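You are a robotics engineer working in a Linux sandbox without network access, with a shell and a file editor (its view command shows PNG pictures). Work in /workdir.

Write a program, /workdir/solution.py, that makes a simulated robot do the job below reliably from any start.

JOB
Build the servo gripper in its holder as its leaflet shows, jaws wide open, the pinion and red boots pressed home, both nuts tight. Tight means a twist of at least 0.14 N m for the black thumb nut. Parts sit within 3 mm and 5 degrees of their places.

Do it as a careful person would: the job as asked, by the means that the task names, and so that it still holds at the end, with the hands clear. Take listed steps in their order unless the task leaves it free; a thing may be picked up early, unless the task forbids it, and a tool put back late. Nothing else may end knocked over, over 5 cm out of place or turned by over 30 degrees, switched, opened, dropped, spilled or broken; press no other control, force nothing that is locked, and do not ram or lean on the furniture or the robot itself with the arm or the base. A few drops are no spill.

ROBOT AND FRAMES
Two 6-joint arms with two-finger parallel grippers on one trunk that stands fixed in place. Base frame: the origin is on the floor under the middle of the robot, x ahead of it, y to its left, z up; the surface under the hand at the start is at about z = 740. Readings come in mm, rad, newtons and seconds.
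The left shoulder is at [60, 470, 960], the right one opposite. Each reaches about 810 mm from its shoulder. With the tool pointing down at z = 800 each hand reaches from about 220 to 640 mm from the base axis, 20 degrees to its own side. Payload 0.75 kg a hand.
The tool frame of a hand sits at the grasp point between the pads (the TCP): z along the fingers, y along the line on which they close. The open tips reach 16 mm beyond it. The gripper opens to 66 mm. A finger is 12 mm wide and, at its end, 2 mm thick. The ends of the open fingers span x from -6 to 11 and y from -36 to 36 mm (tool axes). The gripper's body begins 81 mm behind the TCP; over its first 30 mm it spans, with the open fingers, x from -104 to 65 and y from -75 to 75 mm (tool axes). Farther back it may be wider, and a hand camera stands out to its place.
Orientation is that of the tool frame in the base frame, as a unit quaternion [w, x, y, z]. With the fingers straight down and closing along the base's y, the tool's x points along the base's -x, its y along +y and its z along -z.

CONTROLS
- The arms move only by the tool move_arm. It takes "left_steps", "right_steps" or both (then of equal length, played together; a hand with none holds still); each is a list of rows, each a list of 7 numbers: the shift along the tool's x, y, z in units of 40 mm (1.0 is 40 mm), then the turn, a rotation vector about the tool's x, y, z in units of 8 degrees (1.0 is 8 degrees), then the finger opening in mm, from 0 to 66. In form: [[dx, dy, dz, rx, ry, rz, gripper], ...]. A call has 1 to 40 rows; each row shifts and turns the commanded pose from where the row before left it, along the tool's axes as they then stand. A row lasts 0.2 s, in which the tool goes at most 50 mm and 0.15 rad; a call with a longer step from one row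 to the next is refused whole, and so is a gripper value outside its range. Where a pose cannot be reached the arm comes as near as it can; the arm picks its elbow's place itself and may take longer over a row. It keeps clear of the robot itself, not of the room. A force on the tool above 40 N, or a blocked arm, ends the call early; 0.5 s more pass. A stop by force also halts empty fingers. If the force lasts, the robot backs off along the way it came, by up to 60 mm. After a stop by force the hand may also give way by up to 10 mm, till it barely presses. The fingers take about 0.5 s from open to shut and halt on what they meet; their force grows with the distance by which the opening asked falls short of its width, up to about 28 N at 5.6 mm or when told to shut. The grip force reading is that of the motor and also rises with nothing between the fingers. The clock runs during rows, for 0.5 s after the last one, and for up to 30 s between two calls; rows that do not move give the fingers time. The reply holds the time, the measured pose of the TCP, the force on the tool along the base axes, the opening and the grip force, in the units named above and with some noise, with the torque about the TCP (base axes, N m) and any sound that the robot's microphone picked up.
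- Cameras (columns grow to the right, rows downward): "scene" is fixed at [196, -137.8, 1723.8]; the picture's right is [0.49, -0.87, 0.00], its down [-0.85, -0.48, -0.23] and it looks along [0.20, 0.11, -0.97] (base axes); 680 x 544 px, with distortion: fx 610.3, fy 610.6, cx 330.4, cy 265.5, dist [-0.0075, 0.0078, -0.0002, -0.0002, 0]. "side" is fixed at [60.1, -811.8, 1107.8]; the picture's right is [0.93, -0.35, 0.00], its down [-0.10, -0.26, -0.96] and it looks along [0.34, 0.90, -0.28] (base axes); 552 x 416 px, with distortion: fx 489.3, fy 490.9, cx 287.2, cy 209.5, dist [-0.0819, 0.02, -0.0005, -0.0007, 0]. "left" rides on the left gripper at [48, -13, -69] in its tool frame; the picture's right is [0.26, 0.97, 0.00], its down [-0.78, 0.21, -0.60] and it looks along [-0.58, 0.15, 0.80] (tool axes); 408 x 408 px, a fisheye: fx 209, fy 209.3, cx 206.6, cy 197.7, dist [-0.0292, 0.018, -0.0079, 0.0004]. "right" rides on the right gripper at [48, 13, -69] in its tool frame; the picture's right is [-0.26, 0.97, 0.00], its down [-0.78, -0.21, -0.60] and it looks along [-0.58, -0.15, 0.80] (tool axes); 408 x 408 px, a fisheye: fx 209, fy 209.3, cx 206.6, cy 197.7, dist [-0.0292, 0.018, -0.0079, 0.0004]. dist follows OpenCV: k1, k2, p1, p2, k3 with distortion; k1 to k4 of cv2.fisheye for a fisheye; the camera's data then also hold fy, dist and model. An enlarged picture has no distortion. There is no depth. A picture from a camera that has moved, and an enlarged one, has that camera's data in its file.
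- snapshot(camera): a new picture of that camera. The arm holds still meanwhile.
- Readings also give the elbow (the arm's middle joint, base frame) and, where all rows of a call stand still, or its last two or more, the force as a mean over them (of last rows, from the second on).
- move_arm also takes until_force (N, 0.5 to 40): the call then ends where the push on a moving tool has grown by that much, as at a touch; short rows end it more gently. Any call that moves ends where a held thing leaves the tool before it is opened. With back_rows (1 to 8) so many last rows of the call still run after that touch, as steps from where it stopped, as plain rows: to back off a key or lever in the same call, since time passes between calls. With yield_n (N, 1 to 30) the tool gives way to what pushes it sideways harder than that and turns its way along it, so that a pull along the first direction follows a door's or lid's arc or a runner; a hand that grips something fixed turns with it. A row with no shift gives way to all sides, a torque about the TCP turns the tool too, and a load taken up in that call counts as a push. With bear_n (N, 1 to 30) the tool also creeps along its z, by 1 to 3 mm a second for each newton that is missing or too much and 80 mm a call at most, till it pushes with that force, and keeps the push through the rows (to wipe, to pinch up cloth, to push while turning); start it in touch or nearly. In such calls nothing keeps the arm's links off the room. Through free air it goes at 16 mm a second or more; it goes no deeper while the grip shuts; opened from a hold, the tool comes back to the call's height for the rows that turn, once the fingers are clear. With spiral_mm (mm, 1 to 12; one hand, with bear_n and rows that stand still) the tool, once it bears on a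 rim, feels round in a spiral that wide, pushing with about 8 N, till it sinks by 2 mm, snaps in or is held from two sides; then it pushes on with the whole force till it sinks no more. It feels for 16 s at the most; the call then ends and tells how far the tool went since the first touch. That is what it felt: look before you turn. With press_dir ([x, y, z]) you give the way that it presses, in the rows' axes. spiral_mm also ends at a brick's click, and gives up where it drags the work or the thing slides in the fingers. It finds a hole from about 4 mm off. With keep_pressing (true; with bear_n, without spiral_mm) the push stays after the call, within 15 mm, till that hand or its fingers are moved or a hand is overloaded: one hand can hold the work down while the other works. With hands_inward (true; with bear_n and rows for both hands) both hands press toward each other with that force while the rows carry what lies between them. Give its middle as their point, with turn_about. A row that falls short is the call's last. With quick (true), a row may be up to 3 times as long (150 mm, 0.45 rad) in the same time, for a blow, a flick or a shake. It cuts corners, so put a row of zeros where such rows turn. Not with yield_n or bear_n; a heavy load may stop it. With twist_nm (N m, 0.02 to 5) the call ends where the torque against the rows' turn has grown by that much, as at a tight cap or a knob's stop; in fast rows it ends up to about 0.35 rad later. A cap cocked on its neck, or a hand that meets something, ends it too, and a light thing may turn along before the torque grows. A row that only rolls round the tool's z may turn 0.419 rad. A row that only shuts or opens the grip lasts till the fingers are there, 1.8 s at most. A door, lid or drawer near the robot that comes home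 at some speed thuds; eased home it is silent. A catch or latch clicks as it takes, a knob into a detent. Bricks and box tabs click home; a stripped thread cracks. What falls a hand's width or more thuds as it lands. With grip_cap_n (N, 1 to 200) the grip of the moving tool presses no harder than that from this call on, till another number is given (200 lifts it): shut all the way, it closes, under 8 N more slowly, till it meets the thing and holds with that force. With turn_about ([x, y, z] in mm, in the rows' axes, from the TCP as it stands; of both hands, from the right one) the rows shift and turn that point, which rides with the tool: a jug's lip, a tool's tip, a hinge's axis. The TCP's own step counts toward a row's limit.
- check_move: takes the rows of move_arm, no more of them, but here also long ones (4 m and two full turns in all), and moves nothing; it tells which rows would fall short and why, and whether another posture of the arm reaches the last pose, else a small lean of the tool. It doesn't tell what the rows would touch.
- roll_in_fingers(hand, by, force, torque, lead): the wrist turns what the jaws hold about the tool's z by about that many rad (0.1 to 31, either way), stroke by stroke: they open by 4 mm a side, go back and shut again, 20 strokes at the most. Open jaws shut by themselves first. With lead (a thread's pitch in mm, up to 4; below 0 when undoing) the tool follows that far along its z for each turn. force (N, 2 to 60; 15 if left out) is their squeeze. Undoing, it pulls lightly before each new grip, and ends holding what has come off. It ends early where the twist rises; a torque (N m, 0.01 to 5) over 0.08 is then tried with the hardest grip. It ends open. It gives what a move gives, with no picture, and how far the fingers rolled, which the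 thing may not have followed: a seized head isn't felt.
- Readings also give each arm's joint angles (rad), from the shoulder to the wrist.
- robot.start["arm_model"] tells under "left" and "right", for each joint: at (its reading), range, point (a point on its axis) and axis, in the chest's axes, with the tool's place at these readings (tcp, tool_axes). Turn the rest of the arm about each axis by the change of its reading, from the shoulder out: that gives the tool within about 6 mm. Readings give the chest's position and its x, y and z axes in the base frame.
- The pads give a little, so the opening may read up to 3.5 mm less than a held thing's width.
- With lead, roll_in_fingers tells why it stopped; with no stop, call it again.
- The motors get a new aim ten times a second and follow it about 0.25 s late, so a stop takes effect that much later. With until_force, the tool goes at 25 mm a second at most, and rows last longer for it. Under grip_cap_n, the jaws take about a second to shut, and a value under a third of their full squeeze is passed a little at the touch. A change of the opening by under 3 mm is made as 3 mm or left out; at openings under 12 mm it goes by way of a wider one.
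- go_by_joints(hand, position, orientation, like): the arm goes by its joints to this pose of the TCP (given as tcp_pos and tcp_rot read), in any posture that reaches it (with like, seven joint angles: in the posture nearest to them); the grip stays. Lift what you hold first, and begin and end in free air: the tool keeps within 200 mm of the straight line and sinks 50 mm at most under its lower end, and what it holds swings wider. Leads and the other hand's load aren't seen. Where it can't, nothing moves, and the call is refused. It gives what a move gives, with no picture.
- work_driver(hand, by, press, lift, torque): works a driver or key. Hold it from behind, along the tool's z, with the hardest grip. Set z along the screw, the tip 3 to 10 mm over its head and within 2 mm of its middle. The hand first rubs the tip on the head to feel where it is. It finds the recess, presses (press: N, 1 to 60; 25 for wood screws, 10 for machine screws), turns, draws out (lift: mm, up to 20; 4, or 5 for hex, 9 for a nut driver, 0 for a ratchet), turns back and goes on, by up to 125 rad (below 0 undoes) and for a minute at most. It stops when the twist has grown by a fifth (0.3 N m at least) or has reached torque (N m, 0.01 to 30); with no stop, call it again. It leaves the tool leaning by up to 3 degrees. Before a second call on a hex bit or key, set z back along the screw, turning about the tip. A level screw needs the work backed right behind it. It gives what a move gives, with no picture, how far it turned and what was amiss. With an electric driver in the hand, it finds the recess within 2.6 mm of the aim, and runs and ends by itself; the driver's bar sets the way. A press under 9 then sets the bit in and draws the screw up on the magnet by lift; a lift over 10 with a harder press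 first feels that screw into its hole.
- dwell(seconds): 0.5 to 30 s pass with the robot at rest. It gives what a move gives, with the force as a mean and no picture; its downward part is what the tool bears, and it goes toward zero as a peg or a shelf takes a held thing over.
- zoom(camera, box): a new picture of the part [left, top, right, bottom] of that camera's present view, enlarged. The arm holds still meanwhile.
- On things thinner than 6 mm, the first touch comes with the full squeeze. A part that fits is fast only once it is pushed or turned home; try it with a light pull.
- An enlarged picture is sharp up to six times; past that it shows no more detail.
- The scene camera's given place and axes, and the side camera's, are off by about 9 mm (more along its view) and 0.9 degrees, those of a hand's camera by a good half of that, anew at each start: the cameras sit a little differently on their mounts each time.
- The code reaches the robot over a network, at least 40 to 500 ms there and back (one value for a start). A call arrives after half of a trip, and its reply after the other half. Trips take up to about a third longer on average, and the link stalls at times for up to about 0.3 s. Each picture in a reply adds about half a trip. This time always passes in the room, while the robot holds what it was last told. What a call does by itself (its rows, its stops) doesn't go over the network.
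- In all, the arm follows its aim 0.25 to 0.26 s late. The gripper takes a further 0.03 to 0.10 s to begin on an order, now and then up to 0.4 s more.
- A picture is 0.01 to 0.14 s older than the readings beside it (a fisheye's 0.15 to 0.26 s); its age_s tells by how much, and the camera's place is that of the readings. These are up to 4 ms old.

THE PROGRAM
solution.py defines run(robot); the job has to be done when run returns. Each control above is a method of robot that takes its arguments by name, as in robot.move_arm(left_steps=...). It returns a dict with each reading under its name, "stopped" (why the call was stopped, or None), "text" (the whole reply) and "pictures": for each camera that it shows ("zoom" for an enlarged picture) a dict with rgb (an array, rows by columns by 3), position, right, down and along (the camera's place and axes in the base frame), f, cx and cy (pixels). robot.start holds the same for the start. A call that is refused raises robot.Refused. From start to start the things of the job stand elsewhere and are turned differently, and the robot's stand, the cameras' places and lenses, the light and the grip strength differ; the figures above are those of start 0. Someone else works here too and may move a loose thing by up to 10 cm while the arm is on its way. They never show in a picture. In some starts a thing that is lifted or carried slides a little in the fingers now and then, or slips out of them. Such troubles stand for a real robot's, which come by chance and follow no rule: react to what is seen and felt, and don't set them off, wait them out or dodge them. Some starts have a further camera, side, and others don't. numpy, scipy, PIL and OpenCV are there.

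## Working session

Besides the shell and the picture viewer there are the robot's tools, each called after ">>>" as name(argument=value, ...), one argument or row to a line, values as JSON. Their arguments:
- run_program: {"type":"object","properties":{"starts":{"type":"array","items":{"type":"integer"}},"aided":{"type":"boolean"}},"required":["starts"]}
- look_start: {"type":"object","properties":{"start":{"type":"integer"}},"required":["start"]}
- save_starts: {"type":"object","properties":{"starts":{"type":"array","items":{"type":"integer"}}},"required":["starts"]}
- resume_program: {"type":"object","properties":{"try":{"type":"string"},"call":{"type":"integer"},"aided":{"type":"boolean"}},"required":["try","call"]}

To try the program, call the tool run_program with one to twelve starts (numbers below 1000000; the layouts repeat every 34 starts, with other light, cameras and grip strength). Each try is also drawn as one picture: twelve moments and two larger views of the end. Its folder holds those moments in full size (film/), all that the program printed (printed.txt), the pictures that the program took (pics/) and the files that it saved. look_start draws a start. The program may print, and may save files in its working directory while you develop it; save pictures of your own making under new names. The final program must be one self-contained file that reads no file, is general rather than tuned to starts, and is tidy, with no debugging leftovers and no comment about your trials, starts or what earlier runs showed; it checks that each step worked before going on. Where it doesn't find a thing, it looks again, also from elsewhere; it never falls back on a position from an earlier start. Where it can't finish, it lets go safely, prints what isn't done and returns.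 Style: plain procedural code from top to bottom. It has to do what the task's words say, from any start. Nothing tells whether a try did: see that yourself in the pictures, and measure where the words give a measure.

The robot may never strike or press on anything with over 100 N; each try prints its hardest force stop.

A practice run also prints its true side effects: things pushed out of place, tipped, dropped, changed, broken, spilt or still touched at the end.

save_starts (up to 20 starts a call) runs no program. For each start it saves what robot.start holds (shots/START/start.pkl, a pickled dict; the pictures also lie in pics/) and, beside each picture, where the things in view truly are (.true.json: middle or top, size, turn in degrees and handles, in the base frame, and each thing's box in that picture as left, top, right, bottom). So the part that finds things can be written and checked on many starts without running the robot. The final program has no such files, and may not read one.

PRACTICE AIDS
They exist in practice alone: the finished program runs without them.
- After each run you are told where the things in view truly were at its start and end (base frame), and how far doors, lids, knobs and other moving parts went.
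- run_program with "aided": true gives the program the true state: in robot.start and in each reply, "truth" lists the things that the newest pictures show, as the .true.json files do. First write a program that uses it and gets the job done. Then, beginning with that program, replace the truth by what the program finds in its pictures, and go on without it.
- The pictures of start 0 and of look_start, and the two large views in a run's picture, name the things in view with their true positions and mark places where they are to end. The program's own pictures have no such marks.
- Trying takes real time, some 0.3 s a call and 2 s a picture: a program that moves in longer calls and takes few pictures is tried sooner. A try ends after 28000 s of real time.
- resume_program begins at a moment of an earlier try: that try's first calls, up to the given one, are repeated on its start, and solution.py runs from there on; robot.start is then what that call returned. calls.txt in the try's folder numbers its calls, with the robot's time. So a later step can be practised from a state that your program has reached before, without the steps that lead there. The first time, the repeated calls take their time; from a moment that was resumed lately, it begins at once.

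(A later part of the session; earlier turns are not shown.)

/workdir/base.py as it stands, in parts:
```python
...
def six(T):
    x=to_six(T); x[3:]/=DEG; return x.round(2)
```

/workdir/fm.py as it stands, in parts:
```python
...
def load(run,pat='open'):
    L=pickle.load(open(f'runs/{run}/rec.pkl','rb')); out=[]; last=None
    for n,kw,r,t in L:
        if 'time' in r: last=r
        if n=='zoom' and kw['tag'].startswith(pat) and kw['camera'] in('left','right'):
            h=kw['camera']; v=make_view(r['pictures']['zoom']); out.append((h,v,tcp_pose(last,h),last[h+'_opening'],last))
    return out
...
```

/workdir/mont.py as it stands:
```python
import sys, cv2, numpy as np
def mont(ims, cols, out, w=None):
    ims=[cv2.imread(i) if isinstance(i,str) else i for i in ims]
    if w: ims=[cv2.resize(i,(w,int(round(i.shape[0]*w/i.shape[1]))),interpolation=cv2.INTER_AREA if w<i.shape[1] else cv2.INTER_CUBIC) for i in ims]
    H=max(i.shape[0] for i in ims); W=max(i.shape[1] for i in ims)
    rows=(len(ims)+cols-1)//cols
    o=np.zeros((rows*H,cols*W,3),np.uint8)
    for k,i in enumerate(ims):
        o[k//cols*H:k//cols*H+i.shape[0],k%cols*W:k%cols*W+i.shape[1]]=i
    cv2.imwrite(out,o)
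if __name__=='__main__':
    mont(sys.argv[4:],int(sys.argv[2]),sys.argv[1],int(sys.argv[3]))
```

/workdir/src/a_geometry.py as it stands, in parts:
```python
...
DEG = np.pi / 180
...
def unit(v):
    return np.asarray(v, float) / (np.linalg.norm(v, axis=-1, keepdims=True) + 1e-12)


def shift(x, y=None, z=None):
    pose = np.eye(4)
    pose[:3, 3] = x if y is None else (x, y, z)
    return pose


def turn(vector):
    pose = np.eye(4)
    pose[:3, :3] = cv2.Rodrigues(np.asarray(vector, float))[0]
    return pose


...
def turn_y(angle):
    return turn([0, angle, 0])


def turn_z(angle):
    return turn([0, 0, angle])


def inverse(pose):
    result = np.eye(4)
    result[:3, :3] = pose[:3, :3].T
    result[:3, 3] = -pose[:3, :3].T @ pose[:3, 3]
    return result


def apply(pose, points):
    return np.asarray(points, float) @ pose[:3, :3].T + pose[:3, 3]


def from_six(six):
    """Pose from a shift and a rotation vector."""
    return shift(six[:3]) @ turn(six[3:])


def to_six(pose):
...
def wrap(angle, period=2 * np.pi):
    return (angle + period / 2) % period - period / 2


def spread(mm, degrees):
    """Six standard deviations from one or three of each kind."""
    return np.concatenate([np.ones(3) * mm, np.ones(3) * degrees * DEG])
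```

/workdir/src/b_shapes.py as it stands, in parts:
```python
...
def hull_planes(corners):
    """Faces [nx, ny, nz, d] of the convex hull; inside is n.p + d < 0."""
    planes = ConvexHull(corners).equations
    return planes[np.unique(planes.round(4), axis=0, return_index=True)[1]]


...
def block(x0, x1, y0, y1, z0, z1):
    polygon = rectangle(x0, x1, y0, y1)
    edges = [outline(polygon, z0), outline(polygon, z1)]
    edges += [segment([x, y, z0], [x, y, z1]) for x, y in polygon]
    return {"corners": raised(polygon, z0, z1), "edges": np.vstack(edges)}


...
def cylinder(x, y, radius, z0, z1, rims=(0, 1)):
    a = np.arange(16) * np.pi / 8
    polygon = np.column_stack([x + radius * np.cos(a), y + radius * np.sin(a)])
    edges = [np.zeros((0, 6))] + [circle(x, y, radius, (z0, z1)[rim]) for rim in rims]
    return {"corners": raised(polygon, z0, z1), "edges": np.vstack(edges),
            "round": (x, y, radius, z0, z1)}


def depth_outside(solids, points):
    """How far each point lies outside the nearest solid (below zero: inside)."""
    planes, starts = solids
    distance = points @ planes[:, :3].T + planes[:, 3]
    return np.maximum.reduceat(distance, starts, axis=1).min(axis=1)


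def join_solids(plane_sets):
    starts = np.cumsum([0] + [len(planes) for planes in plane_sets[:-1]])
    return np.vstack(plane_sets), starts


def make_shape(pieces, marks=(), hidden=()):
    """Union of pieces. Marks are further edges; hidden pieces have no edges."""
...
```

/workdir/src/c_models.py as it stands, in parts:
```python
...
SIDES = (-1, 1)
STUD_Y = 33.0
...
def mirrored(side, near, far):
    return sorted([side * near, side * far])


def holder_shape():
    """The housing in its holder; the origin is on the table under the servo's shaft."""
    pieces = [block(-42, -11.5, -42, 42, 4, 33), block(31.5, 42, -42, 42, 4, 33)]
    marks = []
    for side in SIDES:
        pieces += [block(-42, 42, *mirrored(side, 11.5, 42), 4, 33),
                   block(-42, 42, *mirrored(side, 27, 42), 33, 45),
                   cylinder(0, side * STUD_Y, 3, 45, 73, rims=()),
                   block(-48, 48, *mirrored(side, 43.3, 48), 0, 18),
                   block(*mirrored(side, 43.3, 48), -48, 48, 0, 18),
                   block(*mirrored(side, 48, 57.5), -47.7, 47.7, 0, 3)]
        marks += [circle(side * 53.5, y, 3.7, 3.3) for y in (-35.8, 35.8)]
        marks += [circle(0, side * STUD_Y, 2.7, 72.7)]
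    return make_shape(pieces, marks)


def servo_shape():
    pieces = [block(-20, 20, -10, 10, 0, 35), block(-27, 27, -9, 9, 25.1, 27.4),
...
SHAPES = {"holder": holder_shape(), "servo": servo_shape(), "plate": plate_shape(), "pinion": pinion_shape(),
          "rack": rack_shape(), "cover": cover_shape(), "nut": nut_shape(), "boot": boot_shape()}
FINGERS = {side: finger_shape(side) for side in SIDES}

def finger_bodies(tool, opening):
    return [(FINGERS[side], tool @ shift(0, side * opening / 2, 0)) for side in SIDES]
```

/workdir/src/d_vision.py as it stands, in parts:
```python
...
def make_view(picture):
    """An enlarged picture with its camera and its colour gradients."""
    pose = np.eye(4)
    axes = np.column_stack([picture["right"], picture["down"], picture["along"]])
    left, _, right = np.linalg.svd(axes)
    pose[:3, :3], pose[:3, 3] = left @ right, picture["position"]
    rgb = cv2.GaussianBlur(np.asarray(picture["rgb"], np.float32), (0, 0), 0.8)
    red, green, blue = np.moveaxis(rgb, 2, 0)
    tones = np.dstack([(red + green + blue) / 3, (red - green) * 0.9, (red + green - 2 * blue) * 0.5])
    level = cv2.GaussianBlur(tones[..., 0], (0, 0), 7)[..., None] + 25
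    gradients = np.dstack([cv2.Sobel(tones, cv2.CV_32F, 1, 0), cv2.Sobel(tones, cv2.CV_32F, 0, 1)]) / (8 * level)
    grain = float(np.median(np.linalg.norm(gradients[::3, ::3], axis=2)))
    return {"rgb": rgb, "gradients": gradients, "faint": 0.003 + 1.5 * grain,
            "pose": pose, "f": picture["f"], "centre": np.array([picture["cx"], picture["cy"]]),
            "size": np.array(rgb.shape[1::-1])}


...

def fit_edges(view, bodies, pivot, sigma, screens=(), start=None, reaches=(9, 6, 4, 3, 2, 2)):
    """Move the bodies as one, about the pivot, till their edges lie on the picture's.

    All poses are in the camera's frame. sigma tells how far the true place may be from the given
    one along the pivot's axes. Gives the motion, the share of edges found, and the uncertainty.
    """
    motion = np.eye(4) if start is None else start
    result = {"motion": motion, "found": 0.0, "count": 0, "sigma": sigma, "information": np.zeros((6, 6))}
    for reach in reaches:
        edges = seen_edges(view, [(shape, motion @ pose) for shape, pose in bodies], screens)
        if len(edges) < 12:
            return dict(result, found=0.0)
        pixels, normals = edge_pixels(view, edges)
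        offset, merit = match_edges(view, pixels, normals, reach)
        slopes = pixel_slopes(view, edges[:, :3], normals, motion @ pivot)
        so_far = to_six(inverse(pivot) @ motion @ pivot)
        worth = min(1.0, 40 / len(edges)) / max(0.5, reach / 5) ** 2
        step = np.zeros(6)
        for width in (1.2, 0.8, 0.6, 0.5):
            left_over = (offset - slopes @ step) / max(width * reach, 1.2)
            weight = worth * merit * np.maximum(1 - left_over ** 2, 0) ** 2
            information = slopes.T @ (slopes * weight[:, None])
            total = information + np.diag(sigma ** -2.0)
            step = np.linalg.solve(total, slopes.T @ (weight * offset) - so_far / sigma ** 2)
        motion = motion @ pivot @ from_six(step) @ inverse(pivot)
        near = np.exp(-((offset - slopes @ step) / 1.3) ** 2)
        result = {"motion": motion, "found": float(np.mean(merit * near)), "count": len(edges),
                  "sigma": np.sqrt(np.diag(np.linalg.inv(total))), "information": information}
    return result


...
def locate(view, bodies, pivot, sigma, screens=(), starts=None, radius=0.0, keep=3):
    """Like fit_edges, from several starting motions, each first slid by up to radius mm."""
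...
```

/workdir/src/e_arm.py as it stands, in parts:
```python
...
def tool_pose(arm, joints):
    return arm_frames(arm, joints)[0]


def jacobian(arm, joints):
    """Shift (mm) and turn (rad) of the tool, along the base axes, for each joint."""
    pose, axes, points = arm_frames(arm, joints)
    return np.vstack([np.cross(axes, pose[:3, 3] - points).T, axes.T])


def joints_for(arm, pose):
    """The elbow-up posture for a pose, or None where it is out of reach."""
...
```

```bash
cd /workdir && grep '^  ' runs/008_start0/log.txt | sed 's/  */ /g' | cut -c1-330
```

```text
 arrive t 7.2 dp [ 2.1 -0.4 4.4] dr [-0.03 -0.14 -0.09] dq [-3. -4. -8. -2. 12. 0.] F [1.6, 0.7, 4.6] [-0.22, 0.15, 0.05] None
 zero t 8.3 dp [ 2. -0.5 4. ] dr [-0.03 -0.14 -0.09] dq [-3. -4. -7. -2. 10. 0.] F [-0.3, -0.1, 3.7] [-0.21, 0.13, 0.0] None
 zero t 9.3 dp [ 2. -0.5 3.7] dr [-0.13 -0.18 -0.12] dq [-2. -3. -8. -6. 11. 4.] F [1.1, -0.3, 4.1] [-0.2, 0.14, 0.01] None
 zero t 10.3 dp [ 1.9 -0.6 3.5] dr [-0.07 -0.03 -0.08] dq [-3. -3. -8. -1. 12. -1.] F [0.6, 0.0, 3.3] [-0.19, 0.11, 0.0] None
 zero t 11.3 dp [ 1.8 -0.6 3.2] dr [-0.07 -0.03 -0.08] dq [-3. -3. -7. -1. 11. -1.] F [0.4, -1.0, 3.3] [-0.21, 0.12, 0.01] None
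 zero t 12.4 dp [ 1.8 -0.4 2.7] dr [-0.07 -0.03 -0.08] dq [-3. -2. -8. -1. 10. -1.] F [-0.7, -0.6, 3.4] [-0.16, 0.11, 0.02] None
 tiny t 13.4 dp [ 1.8 -0.5 2.5] dr [-0.09 -0.04 0.02] dq [-3. -1. -7. -0. 9. -3.] F [-1.2, 0.1, 2.8] [-0.19, 0.12, 0.01] None
 tiny t 14.4 dp [ 1.7 -0.5 2.3] dr [-0.09 -0.04 0.02] dq [-3. -1. -7. -0. 9. -3.] F [-0.6, 0.0, 3.6] [-0.1, 0.1, 0.03] None
 tiny t 15.4 dp [ 1.4 -0.8 2.3] dr [-0.09 -0.04 0.02] dq [-3. -2. -5. -0. 8. -3.] F [-0.8, 0.1, 2.8] [-0.14, 0.1, 0.0] None
 tiny t 16.5 dp [ 1.4 -0.8 2.1] dr [-0.09 -0.04 0.02] dq [-3. -2. -5. -0. 7. -3.] F [-1.0, -0.9, 3.7] [-0.12, 0.13, 0.0] None
 back and forth t 17.7 dp [ 1.1 -1.1 1.8] dr [-0.24 0.02 0.01] dq [-2. -2. -5. -3. 10. -1.] F [0.1, 1.6, 3.0] [-0.27, 0.12, 0.04] None
 back and forth t 18.9 dp [ 0.7 -1.7 1.3] dr [-0.43 0.18 0. ] dq [-2. -1. -5. -3. 14. -1.] F [-1.5, -0.4, 2.4] [-0.19, 0.2, 0.0] None
 back and forth t 20.1 dp [ 0.5 -1.9 1.2] dr [-0.46 0.2 0.06] dq [-3. -2. -4. -3. 14. -3.] F [-3.4, -4.8, 1.7] [-0.2, 0.17, 0.0] None
 back and forth t 21.4 dp [ 0.8 -1.5 1.4] dr [-0.29 0.14 -0.03] dq [-3. -2. -4. -1. 11. -2.] F [1.2, 0.5, 1.3] [-0.18, 0.24, 0.0] None
 back and forth slow t 24.3 dp [ 0.4 -1.3 1.3] dr [-0.31 0.26 -0.12] dq [-2. -1. -5. -1. 13. 1.] F [-1.8, -1.8, 2.1] [-0.18, 0.22, -0.02] None
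 back and forth slow t 27.1 dp [ 0.9 -0.8 1.7] dr [-0.29 0.14 -0.03] dq [-2. -1. -7. -2. 13. -0.] F [-0.7, -0.5, 2.9] [-0.16, 0.18, -0.02] None
 down2 t 28.2 dp [ 1.3 -0.4 1.7] dr [-0.14 0.06 0.03] dq [-2. -0. -7. 1. 10. -3.] F [-1.1, -1.5, 3.6] [-0.19, 0.25, 0.01] None
 down2 t 29.2 dp [ 1.2 -0.3 -0.3] dr [-0.14 0.06 0.03] dq [-2. 3. -6. 0. 5. -3.] F [-0.7, -0.7, 2.7] [-0.21, 0.19, 0.0] None
 down2 t 30.2 dp [ 2. 0.5 -0.5] dr [ 0.12 -0.2 -0.08] dq [-2. 4. -5. -1. -3. 0.] F [0.9, 1.9, 4.2] [-0.2, 0.2, 0.0] None
 down2 t 31.2 dp [ 2.1 0.8 -2.6] dr [ 0.17 -0.32 -0.05] dq [ -1. 8. -3. -3. -12. 1.] F [0.6, 1.3, 4.1] [-0.21, 0.21, 0.01] None
 joints t 32.3 dp [ 0.5 -1. -5.6] dr [-0.2 0.06 -0.24] dq [-1. 10. 3. -5. -9. 7.] F [2.8, 1.8, 1.6] [0.18, -0.09, -0.02] None
 TEXT []
 joints t 33.3 dp [ 0.1 -1.6 -5.9] dr [-0.27 0.15 -0.13] dq [-2. 9. 5. -3. -9. 2.] F [2.3, 1.9, 1.5] [0.12, -0.05, -0.01] None
 TEXT []
 until3 t 36.2 dp [ 0.4 -1.4 -43.5] dr [-0.07 -0.03 -0.08] dq [ -2. 79. 26. -2. -105. 0.] F [2.5, 2.6, 1.1] [-0.05, -0.03, 0.03] stopped in row 10 (right hand): the force on the tool changed by as much as was asked; the commanded pose now lies on the row's line, as far along as the tool got
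 TEXT ["right joints allow a turn about the tool's z of: [2.967, -2.967]", "stopped in row 10 (right hand): the force on the tool changed by as much as was asked; the commanded pose now lies on the row's line, as far along as the tool got"]
 zero t 37.2 dp [ 0.4 -1.4 -43.5] dr [-0.07 -0.03 -0.08] dq [ -2. 79. 26. -2. -105. 0.] F [1.8, 2.8, 0.5] [-0.07, -0.01, 0.05] None
 up20 t 38.4 dp [ -3.8 -5.4 -36.5] dr [-1.23 1.02 -0.24] dq [ -1. 59. 27. -7. -58. 8.] F [1.9, 0.3, -6.3] [0.21, -0.14, -0.01] None
 until8 t 40.8 dp [ 2.3 0.2 -43.5] dr [ 0.49 -0.43 -0.12] dq [ -3. 82. 25. 2. -118. -3.] F [5.2, 4.6, -1.6] [0.16, -0.29, 0.03] stopped in row 8 (right hand): the force on the tool changed by as much as was asked; the commanded pose now lies on the row's line, as far along as the tool got
 TEXT ["right joints allow a turn about the tool's z of: [2.967, -2.967]", "stopped in row 8 (right hand): the force on the tool changed by as much as was asked; the commanded pose now lies on the row's line, as far along as the tool got"]
 up20 t 42.1 dp [ -2.6 -4.3 -34.9] dr [-0.79 0.6 -0.34] dq [ -1. 56. 29. -9. -68. 11.] F [5.5, 5.5, -6.3] [0.22, -0.19, -0.02] None
 bear3 t 45.9 dp [ 2.7 1.2 -43.8] dr [ 0.83 -0.9 -0.25] dq [ -1. 82. 29. -5. -132. 7.] F [-1.1, -0.8, 7.6] [-0.09, 0.12, -0.07] None
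 TEXT ["right joints allow a turn about the tool's z of: [2.967, -2.967]"]
 zero t 46.9 dp [ 2.7 1.2 -43.9] dr [ 0.83 -0.9 -0.25] dq [ -1. 82. 29. -5. -133. 7.] F [-0.3, -2.4, 7.9] [-0.1, 0.15, -0.04] None
 bear8 t 49.7 dp [ 3. 1.4 -43.9] dr [ 0.77 -1.04 -0.28] dq [ -0. 83. 28. -11. -134. 13.] F [-0.5, -0.6, 10.6] [-0.2, 0.26, 0.03] None
 TEXT ["right joints allow a turn about the tool's z of: [2.967, -2.967]"]
 bear20 t 52.5 dp [ 4.8 3. -44. ] dr [ 1.35 -1.58 -0.19] dq [ -1. 85. 29. -8. -151. 8.] F [-9.1, -8.8, 21.7] [-0.41, 0.26, 0.06] None
 TEXT ["right joints allow a turn about the tool's z of: [2.967, -2.967]"]
 up20 t 53.8 dp [ 2.6 1.1 -43.5] dr [ 0.55 -0.89 -0.18] dq [ -0. 82. 26. -11. -126. 11.] F [1.7, 1.9, 2.5] [0.2, -0.27, 0.05] None
 up20 t 55.0 dp [ -2.5 -3.8 -37.7] dr [-0.7 0.61 -0.17] dq [ -1. 63. 28. -4. -75. 4.] F [7.3, 7.2, -6.7] [0.14, -0.26, 0.03] None
 spiral t 74.0 dp [ 1.8 -0.7 -43.5] dr [ 0.39 -0.29 0.63] dq [ -6. 80. 27. 18. -115. -31.] F [-7.7, -6.8, 8.9] [0.09, -0.02, -0.04] None
 TEXT ["right joints allow a turn about the tool's z of: [2.967, -2.967]", 'the right tool went since the first touch: [0.4, -0.9, -0.1]']
 up20 t 75.2 dp [ -1.3 -4.7 -43.4] dr [-0.83 1.01 0.24] dq [ -7. 77. 23. 13. -77. -21.] F [1.6, 2.1, -6.0] [0.23, -0.15, -0.04] None
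 up20 t 76.5 dp [ -2.4 -7.4 -26.2] dr [-1.28 1.24 0.12] dq [ -8. 39. 21. 6. -29. -14.] F [-1.2, -1.0, -7.4] [0.24, -0.15, -0.03] None
 joints t 77.5 dp [ -5.6 -7.1 -24.4] dr [-1.79 1.93 -0.05] dq [-3. 35. 17. 4. -6. -5.] F [0.5, 1.1, -7.3] [0.26, -0.14, -0.05] None
 TEXT []
 plain t 79.6 dp [ -0.5 -2.1 -32.9] dr [-0.35 0.36 -0.11] dq [ -2. 58. 20. 0. -69. -0.] F [1.1, 1.8, 4.2] [-0.14, 0.24, -0.08] None
 plain t 80.6 dp [ -0.7 -2. -37.8] dr [-0.35 0.36 -0.11] dq [ -2. 67. 22. 0. -81. 0.] F [1.0, 1.0, 4.1] [-0.15, 0.22, -0.01] None
 plain t 81.6 dp [ -0.7 -1.9 -41.1] dr [-0.35 0.36 -0.11] dq [ -1. 74. 23. -0. -88. 0.] F [0.3, 1.4, 4.5] [-0.19, 0.21, -0.01] None
 plain t 82.7 dp [ 0.1 -1.4 -43.5] dr [-0.17 0.2 -0.11] dq [ -2. 80. 23. 1. -99. -1.] F [1.2, 0.9, 4.8] [-0.26, 0.26, -0.02] None
 plain t 83.7 dp [ 0.7 -0.7 -43.6] dr [ 0.08 -0.09 -0.07] dq [ -2. 80. 25. 0. -107. -1.] F [-0.3, -1.8, 11.0] [-0.24, 0.3, -0.05] None
 plain t 84.7 dp [ 1.3 -0.1 -43.9] dr [ 0.26 -0.26 -0.07] dq [ -2. 82. 25. 1. -113. -2.] F [-4.4, -4.5, 15.7] [-0.31, 0.38, 0.01] None
 plain t 85.7 dp [ 3. 1.3 -43.9] dr [ 0.72 -0.7 -0.13] dq [ -2. 84. 24. 1. -126. -1.] F [-2.4, -2.0, 17.2] [-0.3, 0.34, -0.06] None
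 plain t 86.8 dp [ 3.3 1.9 -43.9] dr [ 0.92 -0.89 -0.08] dq [ -2. 84. 25. 2. -132. -2.] F [-8.3, -8.4, 21.5] [-0.31, 0.36, -0.03] None
 plain t 87.8 dp [ 4.5 2.9 -43.8] dr [ 1.16 -1.18 -0.04] dq [ -2. 86. 23. 1. -139. -3.] F [-10.0, -9.9, 25.1] [-0.34, 0.38, -0.02] None
 up t 89.4 dp [-5.4 -6.4 -6.3] dr [-1.86 1.76 0.06] dq [-1. 4. 3. -1. 37. -2.] F [-0.5, -0.2, -6.4] [0.13, -0.22, 0.03] None
```

```bash
cd /workdir && python3 - <<'E'
s=open('src/d_vision.py').read()
s=s.replace('''def fit_edges(view, bodies, pivot, sigma, screens=(), start=None, reaches=(9, 6, 4, 3, 2, 2)):
    """Move the bodies as one, about the pivot, till their edges lie on the picture's.

    All poses are in the camera's frame. sigma tells how far the true place may be from the given
    one along the pivot's axes. Gives the motion, the share of edges found, and the uncertainty.
    """
    motion = np.eye(4) if start is None else start
    result = {"motion": motion, "found": 0.0, "count": 0, "sigma": sigma, "information": np.zeros((6, 6))}
''','''def fit_edges(view, bodies, pivot, doubt, screens=(), start=None, reaches=(9, 6, 4, 3, 2, 2)):
    """Move the bodies as one, about the pivot, till their edges lie on the picture's.

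    All poses are in the camera's frame. doubt is the covariance of the given place, along the
    pivot's axes. Gives the motion, the share of edges found, and the information that they hold.
    """
    motion, trust = np.eye(4) if start is None else start, np.linalg.inv(doubt)
    result = {"motion": motion, "six": np.zeros(6), "found": 0.0, "count": 0, "information": np.zeros((6, 6))}
''')
s=s.replace('''            total = information + np.diag(sigma ** -2.0)
            step = np.linalg.solve(total, slopes.T @ (weight * offset) - so_far / sigma ** 2)
''','''            step = np.linalg.solve(information + trust, slopes.T @ (weight * offset) - trust @ so_far)
''')
s=s.replace('''        result = {"motion": motion, "found": float(np.mean(merit * near)), "count": len(edges),
                  "sigma": np.sqrt(np.diag(np.linalg.inv(total))), "information": information}
''','''        result = {"motion": motion, "six": to_six(inverse(pivot) @ motion @ pivot),
                  "found": float(np.mean(merit * near)), "count": len(edges), "information": information}
''')
s=s.replace('pivot, sigma,','pivot, doubt,')
open('src/d_vision.py','w').write(s)
s=open('src/a_geometry.py').read()
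s=s.replace('''    """Six standard deviations from one or three of each kind."""
    return np.concatenate([np.ones(3) * mm, np.ones(3) * degrees * DEG])
''','''    """The covariance of a pose, from one or three standard deviations of each kind."""
    return np.diag(np.concatenate([np.ones(3) * mm, np.ones(3) * degrees * DEG]) ** 2)


def between(start, end, share):
    """The pose that share of the way along the straight line and the shortest turn."""
    pose = start @ turn(to_six(inverse(start) @ end)[3:] * share)
    pose[:3, 3] = start[:3, 3] + share * (end[:3, 3] - start[:3, 3])
    return pose


def lifted(pose, height):
    return shift(0, 0, height) @ pose
''')
open('src/a_geometry.py','w').write(s)
s=open('src/c_models.py').read()
s=s.replace('''    pieces = [block(-42, -11.5, -42, 42, 4, 33), block(31.5, 42, -42, 42, 4, 33)]
    marks = []
    for side in SIDES:
        pieces += [block(-42, 42, *mirrored(side, 11.5, 42), 4, 33),''','''    pieces = [block(-42, -10.6, -42, 42, 4, 32.7), block(30.6, 42, -42, 42, 4, 32.7)]
    marks = []
    for side in SIDES:
        pieces += [block(-42, 42, *mirrored(side, 10.6, 42), 4, 32.7),''').replace("27, 42), 33, 45)","27, 42), 32.7, 45)").replace("cylinder(0, side * STUD_Y, 3, 45, 73, rims=())","cylinder(0, side * STUD_Y, 3, 45, 72.5, rims=())").replace('''    return make_shape(pieces, marks)


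def servo''','''    return make_shape(pieces, marks, hidden=[block(-12, 32, -12, 12, 4, 7)])


def servo''')
open('src/c_models.py','w').write(s)
E
cat > src/f_calibration.py <<'E'
# ---------------------------------------------------------------------------
# Where everything truly is. One estimate holds the holder's place, each joint's
# offset and each camera's mounting; pictures of known shapes refine it.
# ---------------------------------------------------------------------------

UNKNOWNS = {"holder": slice(0, 4), "left joints": slice(4, 10), "right joints": slice(10, 16),
            "left": slice(16, 22), "right": slice(22, 28), "scene": slice(28, 34), "side": slice(34, 40)}
JOINT_OFFSETS = np.array([0.9, 0.4, 0.6, 2.2, 1.2, 3.0]) * DEG
ARM_PLAY = spread(0.35, 0.12)


def camera_pose(picture):
    pose = shift(picture["position"])
    left, _, right = np.linalg.svd(np.column_stack([picture["right"], picture["down"], picture["along"]]))
    pose[:3, :3] = left @ right
    return pose


def read_pose(reply, hand):
    w, *vector = unit(reply[hand + "_tcp_rot"])
    return shift(reply[hand + "_tcp_pos"]) @ turn(unit(vector) * 2 * np.arctan2(np.linalg.norm(vector), w))


def start_work(robot):
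    """Everything that the program keeps track of."""
    start = robot.start
    chest = np.array(start["chest position"])
    lenses = {name: {"pose": camera_pose(picture), "f": picture["f"], "fisheye": name in HANDS,
                     "centre": np.array([picture["cx"], picture["cy"]]), "size": picture["rgb"].shape[1::-1]}
              for name, picture in start["pictures"].items()}
    work = {"robot": robot, "lenses": lenses, "parts": [], "arms": {}, "estimate": np.zeros(40)}
    for hand, way in zip(HANDS, SIDES):
        model = start["arm_model"][hand]
        arm = {"hand": hand, "way": way, "shoulder": chest + model["point"][1],
               "limits": np.delete(model["range"], 2, axis=0), "grip": start[hand + "_opening"],
               "mount": inverse(read_pose(start, hand)) @ lenses[hand]["pose"], "slack": np.zeros(6), "holds": None}
        work["arms"][hand] = arm
        take_readings(arm, start)
    on_hand, fixed = np.diag(spread([3.5, 3.5, 8], 0.45)), np.diag(spread([6, 6, 14], 0.7))
    work["doubt"] = np.diag([900, 900, 900, 0.1, *JOINT_OFFSETS ** 2, *JOINT_OFFSETS ** 2,
                             *on_hand, *on_hand, *fixed, *fixed])
    return work


def take_readings(arm, reply):
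    """The pose reading is finer than the joint readings, except for its turn."""
    hand = arm["hand"]
    joints = np.delete(reply[hand + "_joint angles"], 2)
    error = to_six(read_pose(reply, hand) @ inverse(tool_pose(arm, joints)))
    error[:3] = reply[hand + "_tcp_pos"] - tool_pose(arm, joints)[:3, 3]
    scale = np.array([1, 1, 1, 80, 80, 80]) / 0.06
    slopes = jacobian(arm, joints) * scale[:, None]
    arm["joints"] = joints + np.linalg.solve(slopes.T @ slopes + np.eye(6) / 0.0006 ** 2, slopes.T @ (error * scale))
    arm["opening"] = reply[hand + "_opening"]
    arm["force"], arm["torque"] = np.array(reply[hand + "_wrist_force"]), np.array(reply[hand + "_torque"])


def known(work, name, estimate=None):
    return (work["estimate"] if estimate is None else estimate)[UNKNOWNS[name]]


def holder_pose(work, estimate=None):
    x, y, z, yaw = known(work, "holder", estimate)
    return shift(x, y, z) @ turn_z(yaw)


def table_height(work):
    return known(work, "holder")[2]


def true_joints(work, arm):
    return arm["joints"] + known(work, arm["hand"] + " joints")


def true_tool(work, arm):
    return tool_pose(arm, true_joints(work, arm))


def true_mount(work, arm, estimate=None):
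    return arm["mount"] @ from_six(known(work, arm["hand"], estimate))


def true_camera(work, view, estimate=None):
    """The true pose of the camera that took a view."""
    name = view["camera"]
    if name not in HANDS:
        return view["pose"] @ from_six(known(work, name, estimate))
    arm = work["arms"][name]
    return tool_pose(arm, view["joints"] + known(work, name + " joints", estimate)) @ true_mount(work, arm, estimate)


def take_view(work, camera, points=None, margin=8.0):
    """An enlarged picture that holds the given points of the room, or all that the camera sees."""
    lens, arm = work["lenses"][camera], work["arms"].get(camera)
    view = {"camera": camera, "pose": lens["pose"], "joints": arm["joints"] if arm else None}
    border = 60 if arm else 0
    low, high = np.array([border, border]), np.array(lens["size"]) - border
    if points is not None:
        points = apply(inverse(true_camera(work, view)), points)
        sideways = np.linalg.norm(points[:, :2], axis=1, keepdims=True) + 1e-9
        angle = np.arctan2(sideways, points[:, 2:])
        pixels = points[:, :2] / sideways * lens["f"] * (angle if arm else np.tan(np.minimum(angle, 1.4)))
        pixels = np.clip(pixels + lens["centre"], low, high)
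        half = np.maximum(np.ptp(pixels, axis=0) / 2 + margin * lens["f"] / np.linalg.norm(points, axis=1).mean(), 34)
        middle = np.clip((pixels.min(axis=0) + pixels.max(axis=0)) / 2, low + 34, high - 34)
        low, high = np.maximum(middle - half, low), np.minimum(middle + half, high)
    picture = work["robot"].zoom(camera=camera, box=[int(v) for v in (*low, *high)])["pictures"]["zoom"]
    view.update(make_view(picture), pose=camera_pose(picture))
    if arm:
        joints = joints_for(arm, view["pose"] @ inverse(arm["mount"]))
        if joints is not None and np.abs(joints - arm["joints"]).max() < 0.05:
            view["joints"] = joints
    return view


def placed(pose, bodies):
    return [(shape, pose @ own) for shape, own in bodies]


def refine(work, view, bodies, pose_for, play, screens=(), least=0.4):
    """Fit bodies whose pose before the camera follows from the estimate, and learn from the fit."""
    estimate, doubt = work["estimate"], work["doubt"]
    pose = pose_for(estimate)
    back = inverse(pose)
    slopes = np.column_stack([to_six(back @ pose_for(estimate + step)) / 1e-4 for step in np.eye(len(estimate)) * 1e-4])
    expected = slopes @ doubt @ slopes.T + play
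    starts, sizes, axes = [np.eye(4)], *np.linalg.eigh(expected * np.outer(*[[1, 1, 1, 60, 60, 60]] * 2))
    for size, axis in zip(sizes, axes.T):
        for sign in SIDES * int(size > 4):
            starts.append(pose @ from_six(sign * 1.2 * np.sqrt(size) * axis / [1, 1, 1, 60, 60, 60]) @ back)
    radius = 2.5 * np.sqrt(np.trace(expected[:3, :3]))
    fit = locate(view, placed(pose, bodies), pose, expected, screens, starts, radius, keep=min(4, len(starts) // 2))
    surprise = fit["six"] @ np.linalg.solve(expected, fit["six"])
    fit["good"] = fit["found"] > least and fit["count"] > 40 and surprise < 45
    note("refine", view["camera"], "found %.2f n %d surprise %.1f" % (fit["found"], fit["count"], surprise), six(from_six(fit["six"])))  #D
    sketch(view, "refine", placed(fit["motion"] @ pose, bodies), screens)  #D
    if fit["good"]:
        gain, information = doubt @ slopes.T, fit["information"]
        work["estimate"] = estimate + gain @ np.linalg.solve(expected, fit["six"])
        doubt = doubt - gain @ information @ np.linalg.solve(np.eye(6) + expected @ information, gain.T)
        work["doubt"] = (doubt + doubt.T) / 2
    return fit


def hand_screens(work, view, load=True):
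    """The fingers, and what they hold, in the frame of their own camera."""
    arm = work["arms"].get(view["camera"])
    if arm is None:
        return []
    tool = inverse(true_mount(work, arm))
    screens = finger_bodies(tool, arm["opening"])
    if load and arm["holds"]:
        screens.append((SHAPES[arm["holds"]["kind"]], tool @ arm["in hand"]))
    return screens


def look_at_fingers(work, arm):
    """Learn how the hand's camera sits, from the open fingers."""
    bodies = finger_bodies(np.eye(4), arm["opening"])
    tips = [[x, side * 45, z] for side in SIDES for x, z in ((12, 16), (-8, -8))]
    view = take_view(work, arm["hand"], apply(true_tool(work, arm), tips), margin=10)
    return refine(work, view, bodies, lambda estimate: inverse(true_mount(work, arm, estimate)),
                  spread(0.4, 0.3))["good"]


def built_bodies(work):
    """The holder and the parts that are built in, in the holder's frame."""
    return [(SHAPES["holder"], np.eye(4))] + [(SHAPES[part["kind"]], part["seat"]) for part in work["parts"]
                                              if part["state"] == "built"]


def loose_bodies(work, but=None):
    return [(SHAPES[part["kind"]], part["pose"]) for part in work["parts"]
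            if part["state"] == "loose" and part["pose"] is not None and part is not but]


def look_at_holder(work, camera):
    """Refine the estimate by a picture of the holder; the parts on it only hide it."""
    unsure = np.sqrt(np.diag(work["doubt"])[UNKNOWNS["holder"]][0]) > 5
    unsure |= camera in HANDS and np.diag(work["doubt"])[UNKNOWNS[camera + " joints"]].max() > DEG ** 2
    view = take_view(work, camera, apply(holder_pose(work), SHAPES["holder"]["corners"]), 25 if unsure else 4)
    to_camera = inverse(true_camera(work, view))
    screens = hand_screens(work, view) + placed(to_camera @ holder_pose(work), built_bodies(work)[1:])
    return refine(work, view, built_bodies(work)[:1],
                  lambda estimate: inverse(true_camera(work, view, estimate)) @ holder_pose(work, estimate),
                  ARM_PLAY, screens + placed(to_camera, loose_bodies(work)))


E
cat > src/g_motion.py <<'E'
# ---------------------------------------------------------------------------
# Moving. A joint stands still until its command leads it by the friction band,
# so each command is sent that far ahead, in the direction that the joint goes.
# ---------------------------------------------------------------------------

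FRICTION_BAND = np.array([0.0015, 0.013, 0.008, 0.003, 0.005, 0.003])
SAFE_REACH = 592.0
WIDE_OPEN = 66.0


def send(work, arm, commands, grips, **options):
    """Play joint commands, one to a row after the first. Gives why it stopped, or None."""
    poses = [tool_pose(arm, joints) for joints in commands]
    steps = [to_six(inverse(a) @ b) / [40, 40, 40, 8 * DEG, 8 * DEG, 8 * DEG] for a, b in zip(poses, poses[1:])]
    rows = [[*map(float, step), float(np.clip(grip, 0, WIDE_OPEN))] for step, grip in zip(steps, grips)]
    before, stopped = arm["joints"], None
    for first in range(0, len(rows), 40):
        reply = work["robot"].move_arm(**{arm["hand"] + "_steps": rows[first:first + 40]}, **options)
        for each in work["arms"].values():
            take_readings(each, reply)
        stopped = reply["stopped"]
        if stopped:
            break
    arm["grip"] = rows[-1][6]
    lag = arm["slack"] + commands[-1] - commands[0] - (arm["joints"] - before)
    far = np.abs(commands[-1] - commands[0]).max() > 0.25
    arm["slack"] = commands[-1] - arm["goal"] if far else lag
    if stopped:
        arm["slack"] = np.zeros(6)
    return stopped


def follow(work, arm, path, grip=None, rest=True, **options):
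    """Go through true joint angles, one to a row. With rest, take the lead back at the end."""
    path = np.vstack([arm["joints"], np.array(path) - known(work, arm["hand"] + " joints")])
    lead = np.clip(arm["slack"], -FRICTION_BAND, FRICTION_BAND)
    arm["slack"] = lead if np.abs(arm["slack"] - lead).max() < 0.012 else arm["slack"]
    commands = [path[0] + arm["slack"]]
    for row in range(1, len(path)):
        ahead = path[min(row + 1, len(path) - 1)] - path[row - 1]
        lead = np.where(np.abs(ahead) > 0.0007, np.sign(ahead) * FRICTION_BAND, lead)
        commands.append(path[row] + lead)
    if rest:
        commands += [commands[-1], path[-1]]
    arm["goal"] = path[-1]
    return send(work, arm, commands, [arm["grip"] if grip is None else grip] * len(commands), **options)


def paced(arm, joints_at, pace, least=1):
    """Joint angles along a way that runs from 0 to 1, at no more than pace mm a row, eased at both ends."""
    shares = np.linspace(0, 1, 25)
    joints = np.unwrap([joints_at(share) for share in shares], axis=0)
    poses = [tool_pose(arm, q) for q in joints]
    steps = np.array([to_six(inverse(a) @ b) for a, b in zip(poses, poses[1:])])
    effort = np.max([np.linalg.norm(steps[:, :3], axis=1) / pace,
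                     np.linalg.norm(steps[:, 3:], axis=1) / min(0.115, pace / 150),
                     np.abs(np.diff(joints, axis=0)).max(axis=1) / 0.2], axis=0)
    effort = np.concatenate([[0], np.cumsum(effort + 1e-9)])
    speeds = np.ones(max(least, int(np.ceil(effort[-1] + (1 if effort[-1] > 3 else 0)))))
    speeds[[0, -1]] = 0.5 if effort[-1] > 3 else 1
    along = np.interp(np.cumsum(speeds) / speeds.sum() * effort[-1], effort, shares)
    return np.column_stack([np.interp(along, shares, column) for column in joints.T])


def within_reach(arm, pose, reach=SAFE_REACH):
    """The pose, drawn level toward the shoulder as far as the reach needs."""
    wrist = pose[:3, 3] - pose[:3, 2] * HAND_LENGTH - arm["shoulder"]
    excess = np.hypot(*wrist[:2]) - np.sqrt(max(reach ** 2 - wrist[2] ** 2, 1))
    return shift(-max(excess, 0) * unit(wrist * [1, 1, 0])) @ pose


def reachable_joints(arm, pose):
    return joints_for(arm, within_reach(arm, pose, UPPER_ARM + FOREARM - 3))


def straight(arm, start, end, pace):
    return paced(arm, lambda share: reachable_joints(arm, between(start, end, share)), pace)


def glide(work, arm, pose, pace=12.0, **options):
    """Straight to a true pose of the tool."""
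    return follow(work, arm, straight(arm, true_tool(work, arm), pose, pace), **options)


def miss(work, arm, pose, point=None):
    """How far the point (by default between the fingertips) and the tool's turn are from the pose."""
    tool, point = true_tool(work, arm), TIP if point is None else point
    return apply(pose, point) - apply(tool, point), to_six(pose @ inverse(tool))[3:]


def settle(work, arm, pose, point=None, across=0.5, height=1.2, tries=4):
    """Small corrections till the point is at its place. Joints that are hard to nudge are spared."""
    point = TIP if point is None else point
    for _ in range(tries):
        offset, angle = miss(work, arm, pose, point)
        note("settle", offset.round(1), (angle / DEG).round(1), (arm["slack"] * 1000).round())  #D
        if np.hypot(*offset[:2]) < across and abs(offset[2]) < height and np.linalg.norm(angle) < 0.8 * DEG:
            return True
        joints = true_joints(work, arm)
        slopes, lever = jacobian(arm, joints), true_tool(work, arm)[:3, :3] @ point
        slopes[:3] += np.cross(slopes[3:].T, lever).T
        scale = 1 / np.array([across, across, height, 0.6 * DEG, 0.6 * DEG, 0.4 * DEG])
        slopes, wanted = slopes * scale[:, None], np.concatenate([offset, angle]) * scale
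        best = None
        for spared in ([1, 2], [1], [2], []):
            free = np.delete(np.arange(6), spared)
            step = np.zeros(6)
            step[free] = np.linalg.solve(slopes.T[free] @ slopes[:, free] + 900 * np.eye(len(free)),
                                         slopes.T[free] @ wanted)
            cost = np.sum((slopes @ step - wanted) ** 2) + 0.7 * len(free)
            best = min(best or (cost, step), (cost, step), key=lambda choice: choice[0])
        if np.abs(best[1]).max() > 0.05:
            stopped = glide(work, arm, pose, 6.0)
        else:
            stopped = follow(work, arm, [joints + best[1]])
        if stopped:
            return False
    note("settle left", miss(work, arm, pose, point)[0].round(1))  #D
    return False


def set_grip(work, arm, opening, rows=1, **options):
    arm["goal"] = arm["joints"]
    send(work, arm, [arm["joints"] + arm["slack"]] * (rows + 1), [opening] * rows, **options)
    return arm["opening"]


def lowest_point(arm, pose):
    points = [HAND_POINTS, finger_points(arm["opening"])[::7]]
    if arm["holds"]:
        points.append(apply(arm["in hand"], SHAPES[arm["holds"]["kind"]]["corners"]))
    return (np.vstack(points) @ pose[2, :3]).min() + pose[2, 3]


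def travel_height(work):
    tops = [apply(pose, shape["corners"])[:, 2].max() for shape, pose in built_bodies(work)]
    return table_height(work) + max(tops) + 18


def at_travel_height(work, arm, pose):
    return within_reach(arm, lifted(pose, max(0.0, travel_height(work) - lowest_point(arm, pose))))


def travel(work, arm, pose, grip=None):
    """Up till hand and load clear everything, over by the joints, and down to the pose."""
    start = true_tool(work, arm)
    first, last = at_travel_height(work, arm, start), at_travel_height(work, arm, pose)
    begin, end = reachable_joints(arm, first), reachable_joints(arm, last)
    begin[5] += 2 * np.pi * np.round((true_joints(work, arm)[5] - begin[5]) / (2 * np.pi))

    def over(share):
        joints = begin + share * (end - begin)
        raised_joints = reachable_joints(arm, at_travel_height(work, arm, tool_pose(arm, joints)))
        return joints + wrap(raised_joints - joints)

    legs = [straight(arm, start, first, 22.0)] if first[2, 3] - start[2, 3] > 3 else []
    legs.append(paced(arm, over, 38.0))
    if np.linalg.norm(last[:3, 3] - pose[:3, 3]) > 1:
        legs.append(straight(arm, last, pose, 18.0))
    return follow(work, arm, np.vstack(legs), grip)


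def tool_along(heading, lean, flipped=False):
    """The tool pointing down, leaning toward the heading; flipped, its camera is on the upper side."""
    return turn_z(heading) @ turn_y(np.pi - lean) @ turn_z(np.pi * flipped)


def park(work, arm):
    """Out of the way of the other arm and of the scene camera."""
    place = arm["shoulder"] + [235, 0, 70]
    pose = shift(place) @ tool_along(0, 0)
    if np.linalg.norm(true_tool(work, arm)[:3, 3] - place) > 40:
        travel(work, arm, pose, None if arm["holds"] else WIDE_OPEN)


def make_room(work, arm):
    for other in work["arms"].values():
        if other is not arm:
            park(work, other)


E
python3 - <<'E'
s=open('/workdir/src/d_vision.py').read()
a=s.index('    pose = np.eye(4)\n    axes'); b=s.index('    rgb = cv2.Gauss')
s=s[:a]+s[b:]
s=s.replace('"pose": pose, "f"','"f"').replace('"""An enlarged picture with its camera and its colour gradients."""','"""An enlarged picture with its lens and its colour gradients."""')
open('/workdir/src/d_vision.py','w').write(s)
s=open('/workdir/src/c_models.py').read()
s=s.replace('''def finger_bodies(''','''def surface_points(corners, spacing):
    """Points on the lines between all corners of a convex solid, no closer together than needed."""
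    shares = np.linspace(0, 1, int(np.ptp(corners, axis=0).max() / spacing) + 2)[:, None, None, None]
    points = (corners[:, None] * shares + corners * (1 - shares)).reshape(-1, 3)
    points = np.vstack([corners, points[depth_outside(join_solids([hull_planes(corners)]), points) > -0.3]])
    return points[np.sort(np.unique(np.round(points / spacing), axis=0, return_index=True)[1])]


def hand_points():
    """The gripper's bar, its two camera housings and the wrist."""
    solids = [block(-25, 25, -76, 76, -110, -80), block(38, 65, -25, 25, -86, -57),
              block(-104, -62, -23, 23, -125, -87), block(-45, 32, -32, 32, -235, -110)]
    return np.vstack([surface_points(solid["corners"], 22) for solid in solids])


TIP = np.array([4.2, 0.0, 15.0])
HAND_POINTS = hand_points()
FINGER_POINTS = np.vstack([surface_points(piece, spacing) for piece, spacing in zip(FINGERS[1]["pieces"], (3.5, 9))])


def finger_points(opening):
    return np.vstack([(FINGER_POINTS + [0, opening / 2, 0]) * [1, side, 1] for side in SIDES])


def finger_bodies(''')
open('/workdir/src/c_models.py','w').write(s)
E
python3 -c "
from base import *
print(HAND_POINTS.shape,FINGER_POINTS.shape)
d=pickle.load(open('shots/0/start.pkl','rb')); print(d['arm_model']['left']); print([k for k in d])"
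```

```text
(140, 3) (255, 3)
{'at': [1.08525, 0.48799, 0.0, 0.86795, 0.00175, 1.80188, 1.07984], 'range': [[-3.05433, 3.05433], [-1.81514, 1.22173], [0.0, 0.0], [0.03491, 3.10669], [-3.05433, 3.05433], [-1.8326, 2.19911], [-3.05433, 3.05433]], 'point': [[60.0, 470.0, -48.1], [60.0, 470.0, 0.0], [60.0, 470.0, 0.0], [150.2, 299.1, 237.1], [241.4, 126.3, 279.7], [287.0, 39.8, 301.0], [286.0, 41.3, 196.3]], 'axis': [[0.0, 0.0, -1.0], [0.8844, 0.4666, 0.0], [0.0, 0.0, 0.0], [0.8844, 0.4666, 0.0], [-0.4559, 0.8641, -0.2132], [0.8846, 0.4663, -0.0017], [0.0091, -0.0136, 0.9999]], 'slides': [False, False, False, False, False, False, False], 'tcp': [285.2, 42.5, 101.3], 'tool_axes': [[-1.0, 0.0049, 0.0083], [0.005, 0.9999, 0.0135], [-0.0083, 0.0136, -0.9999]]}
['stopped', 'text', 'time', 'left_tcp_pos', 'left_tcp_rot', 'left_wrist_force', 'left_torque', 'left_opening', 'left_grasp_force', 'left_joint angles', 'left_elbow', 'right_tcp_pos', 'right_tcp_rot', 'right_wrist_force', 'right_torque', 'right_opening', 'right_grasp_force', 'right_joint angles', 'right_elbow', 'chest position', 'chest axes', 'pictures', 'arm_model']
```

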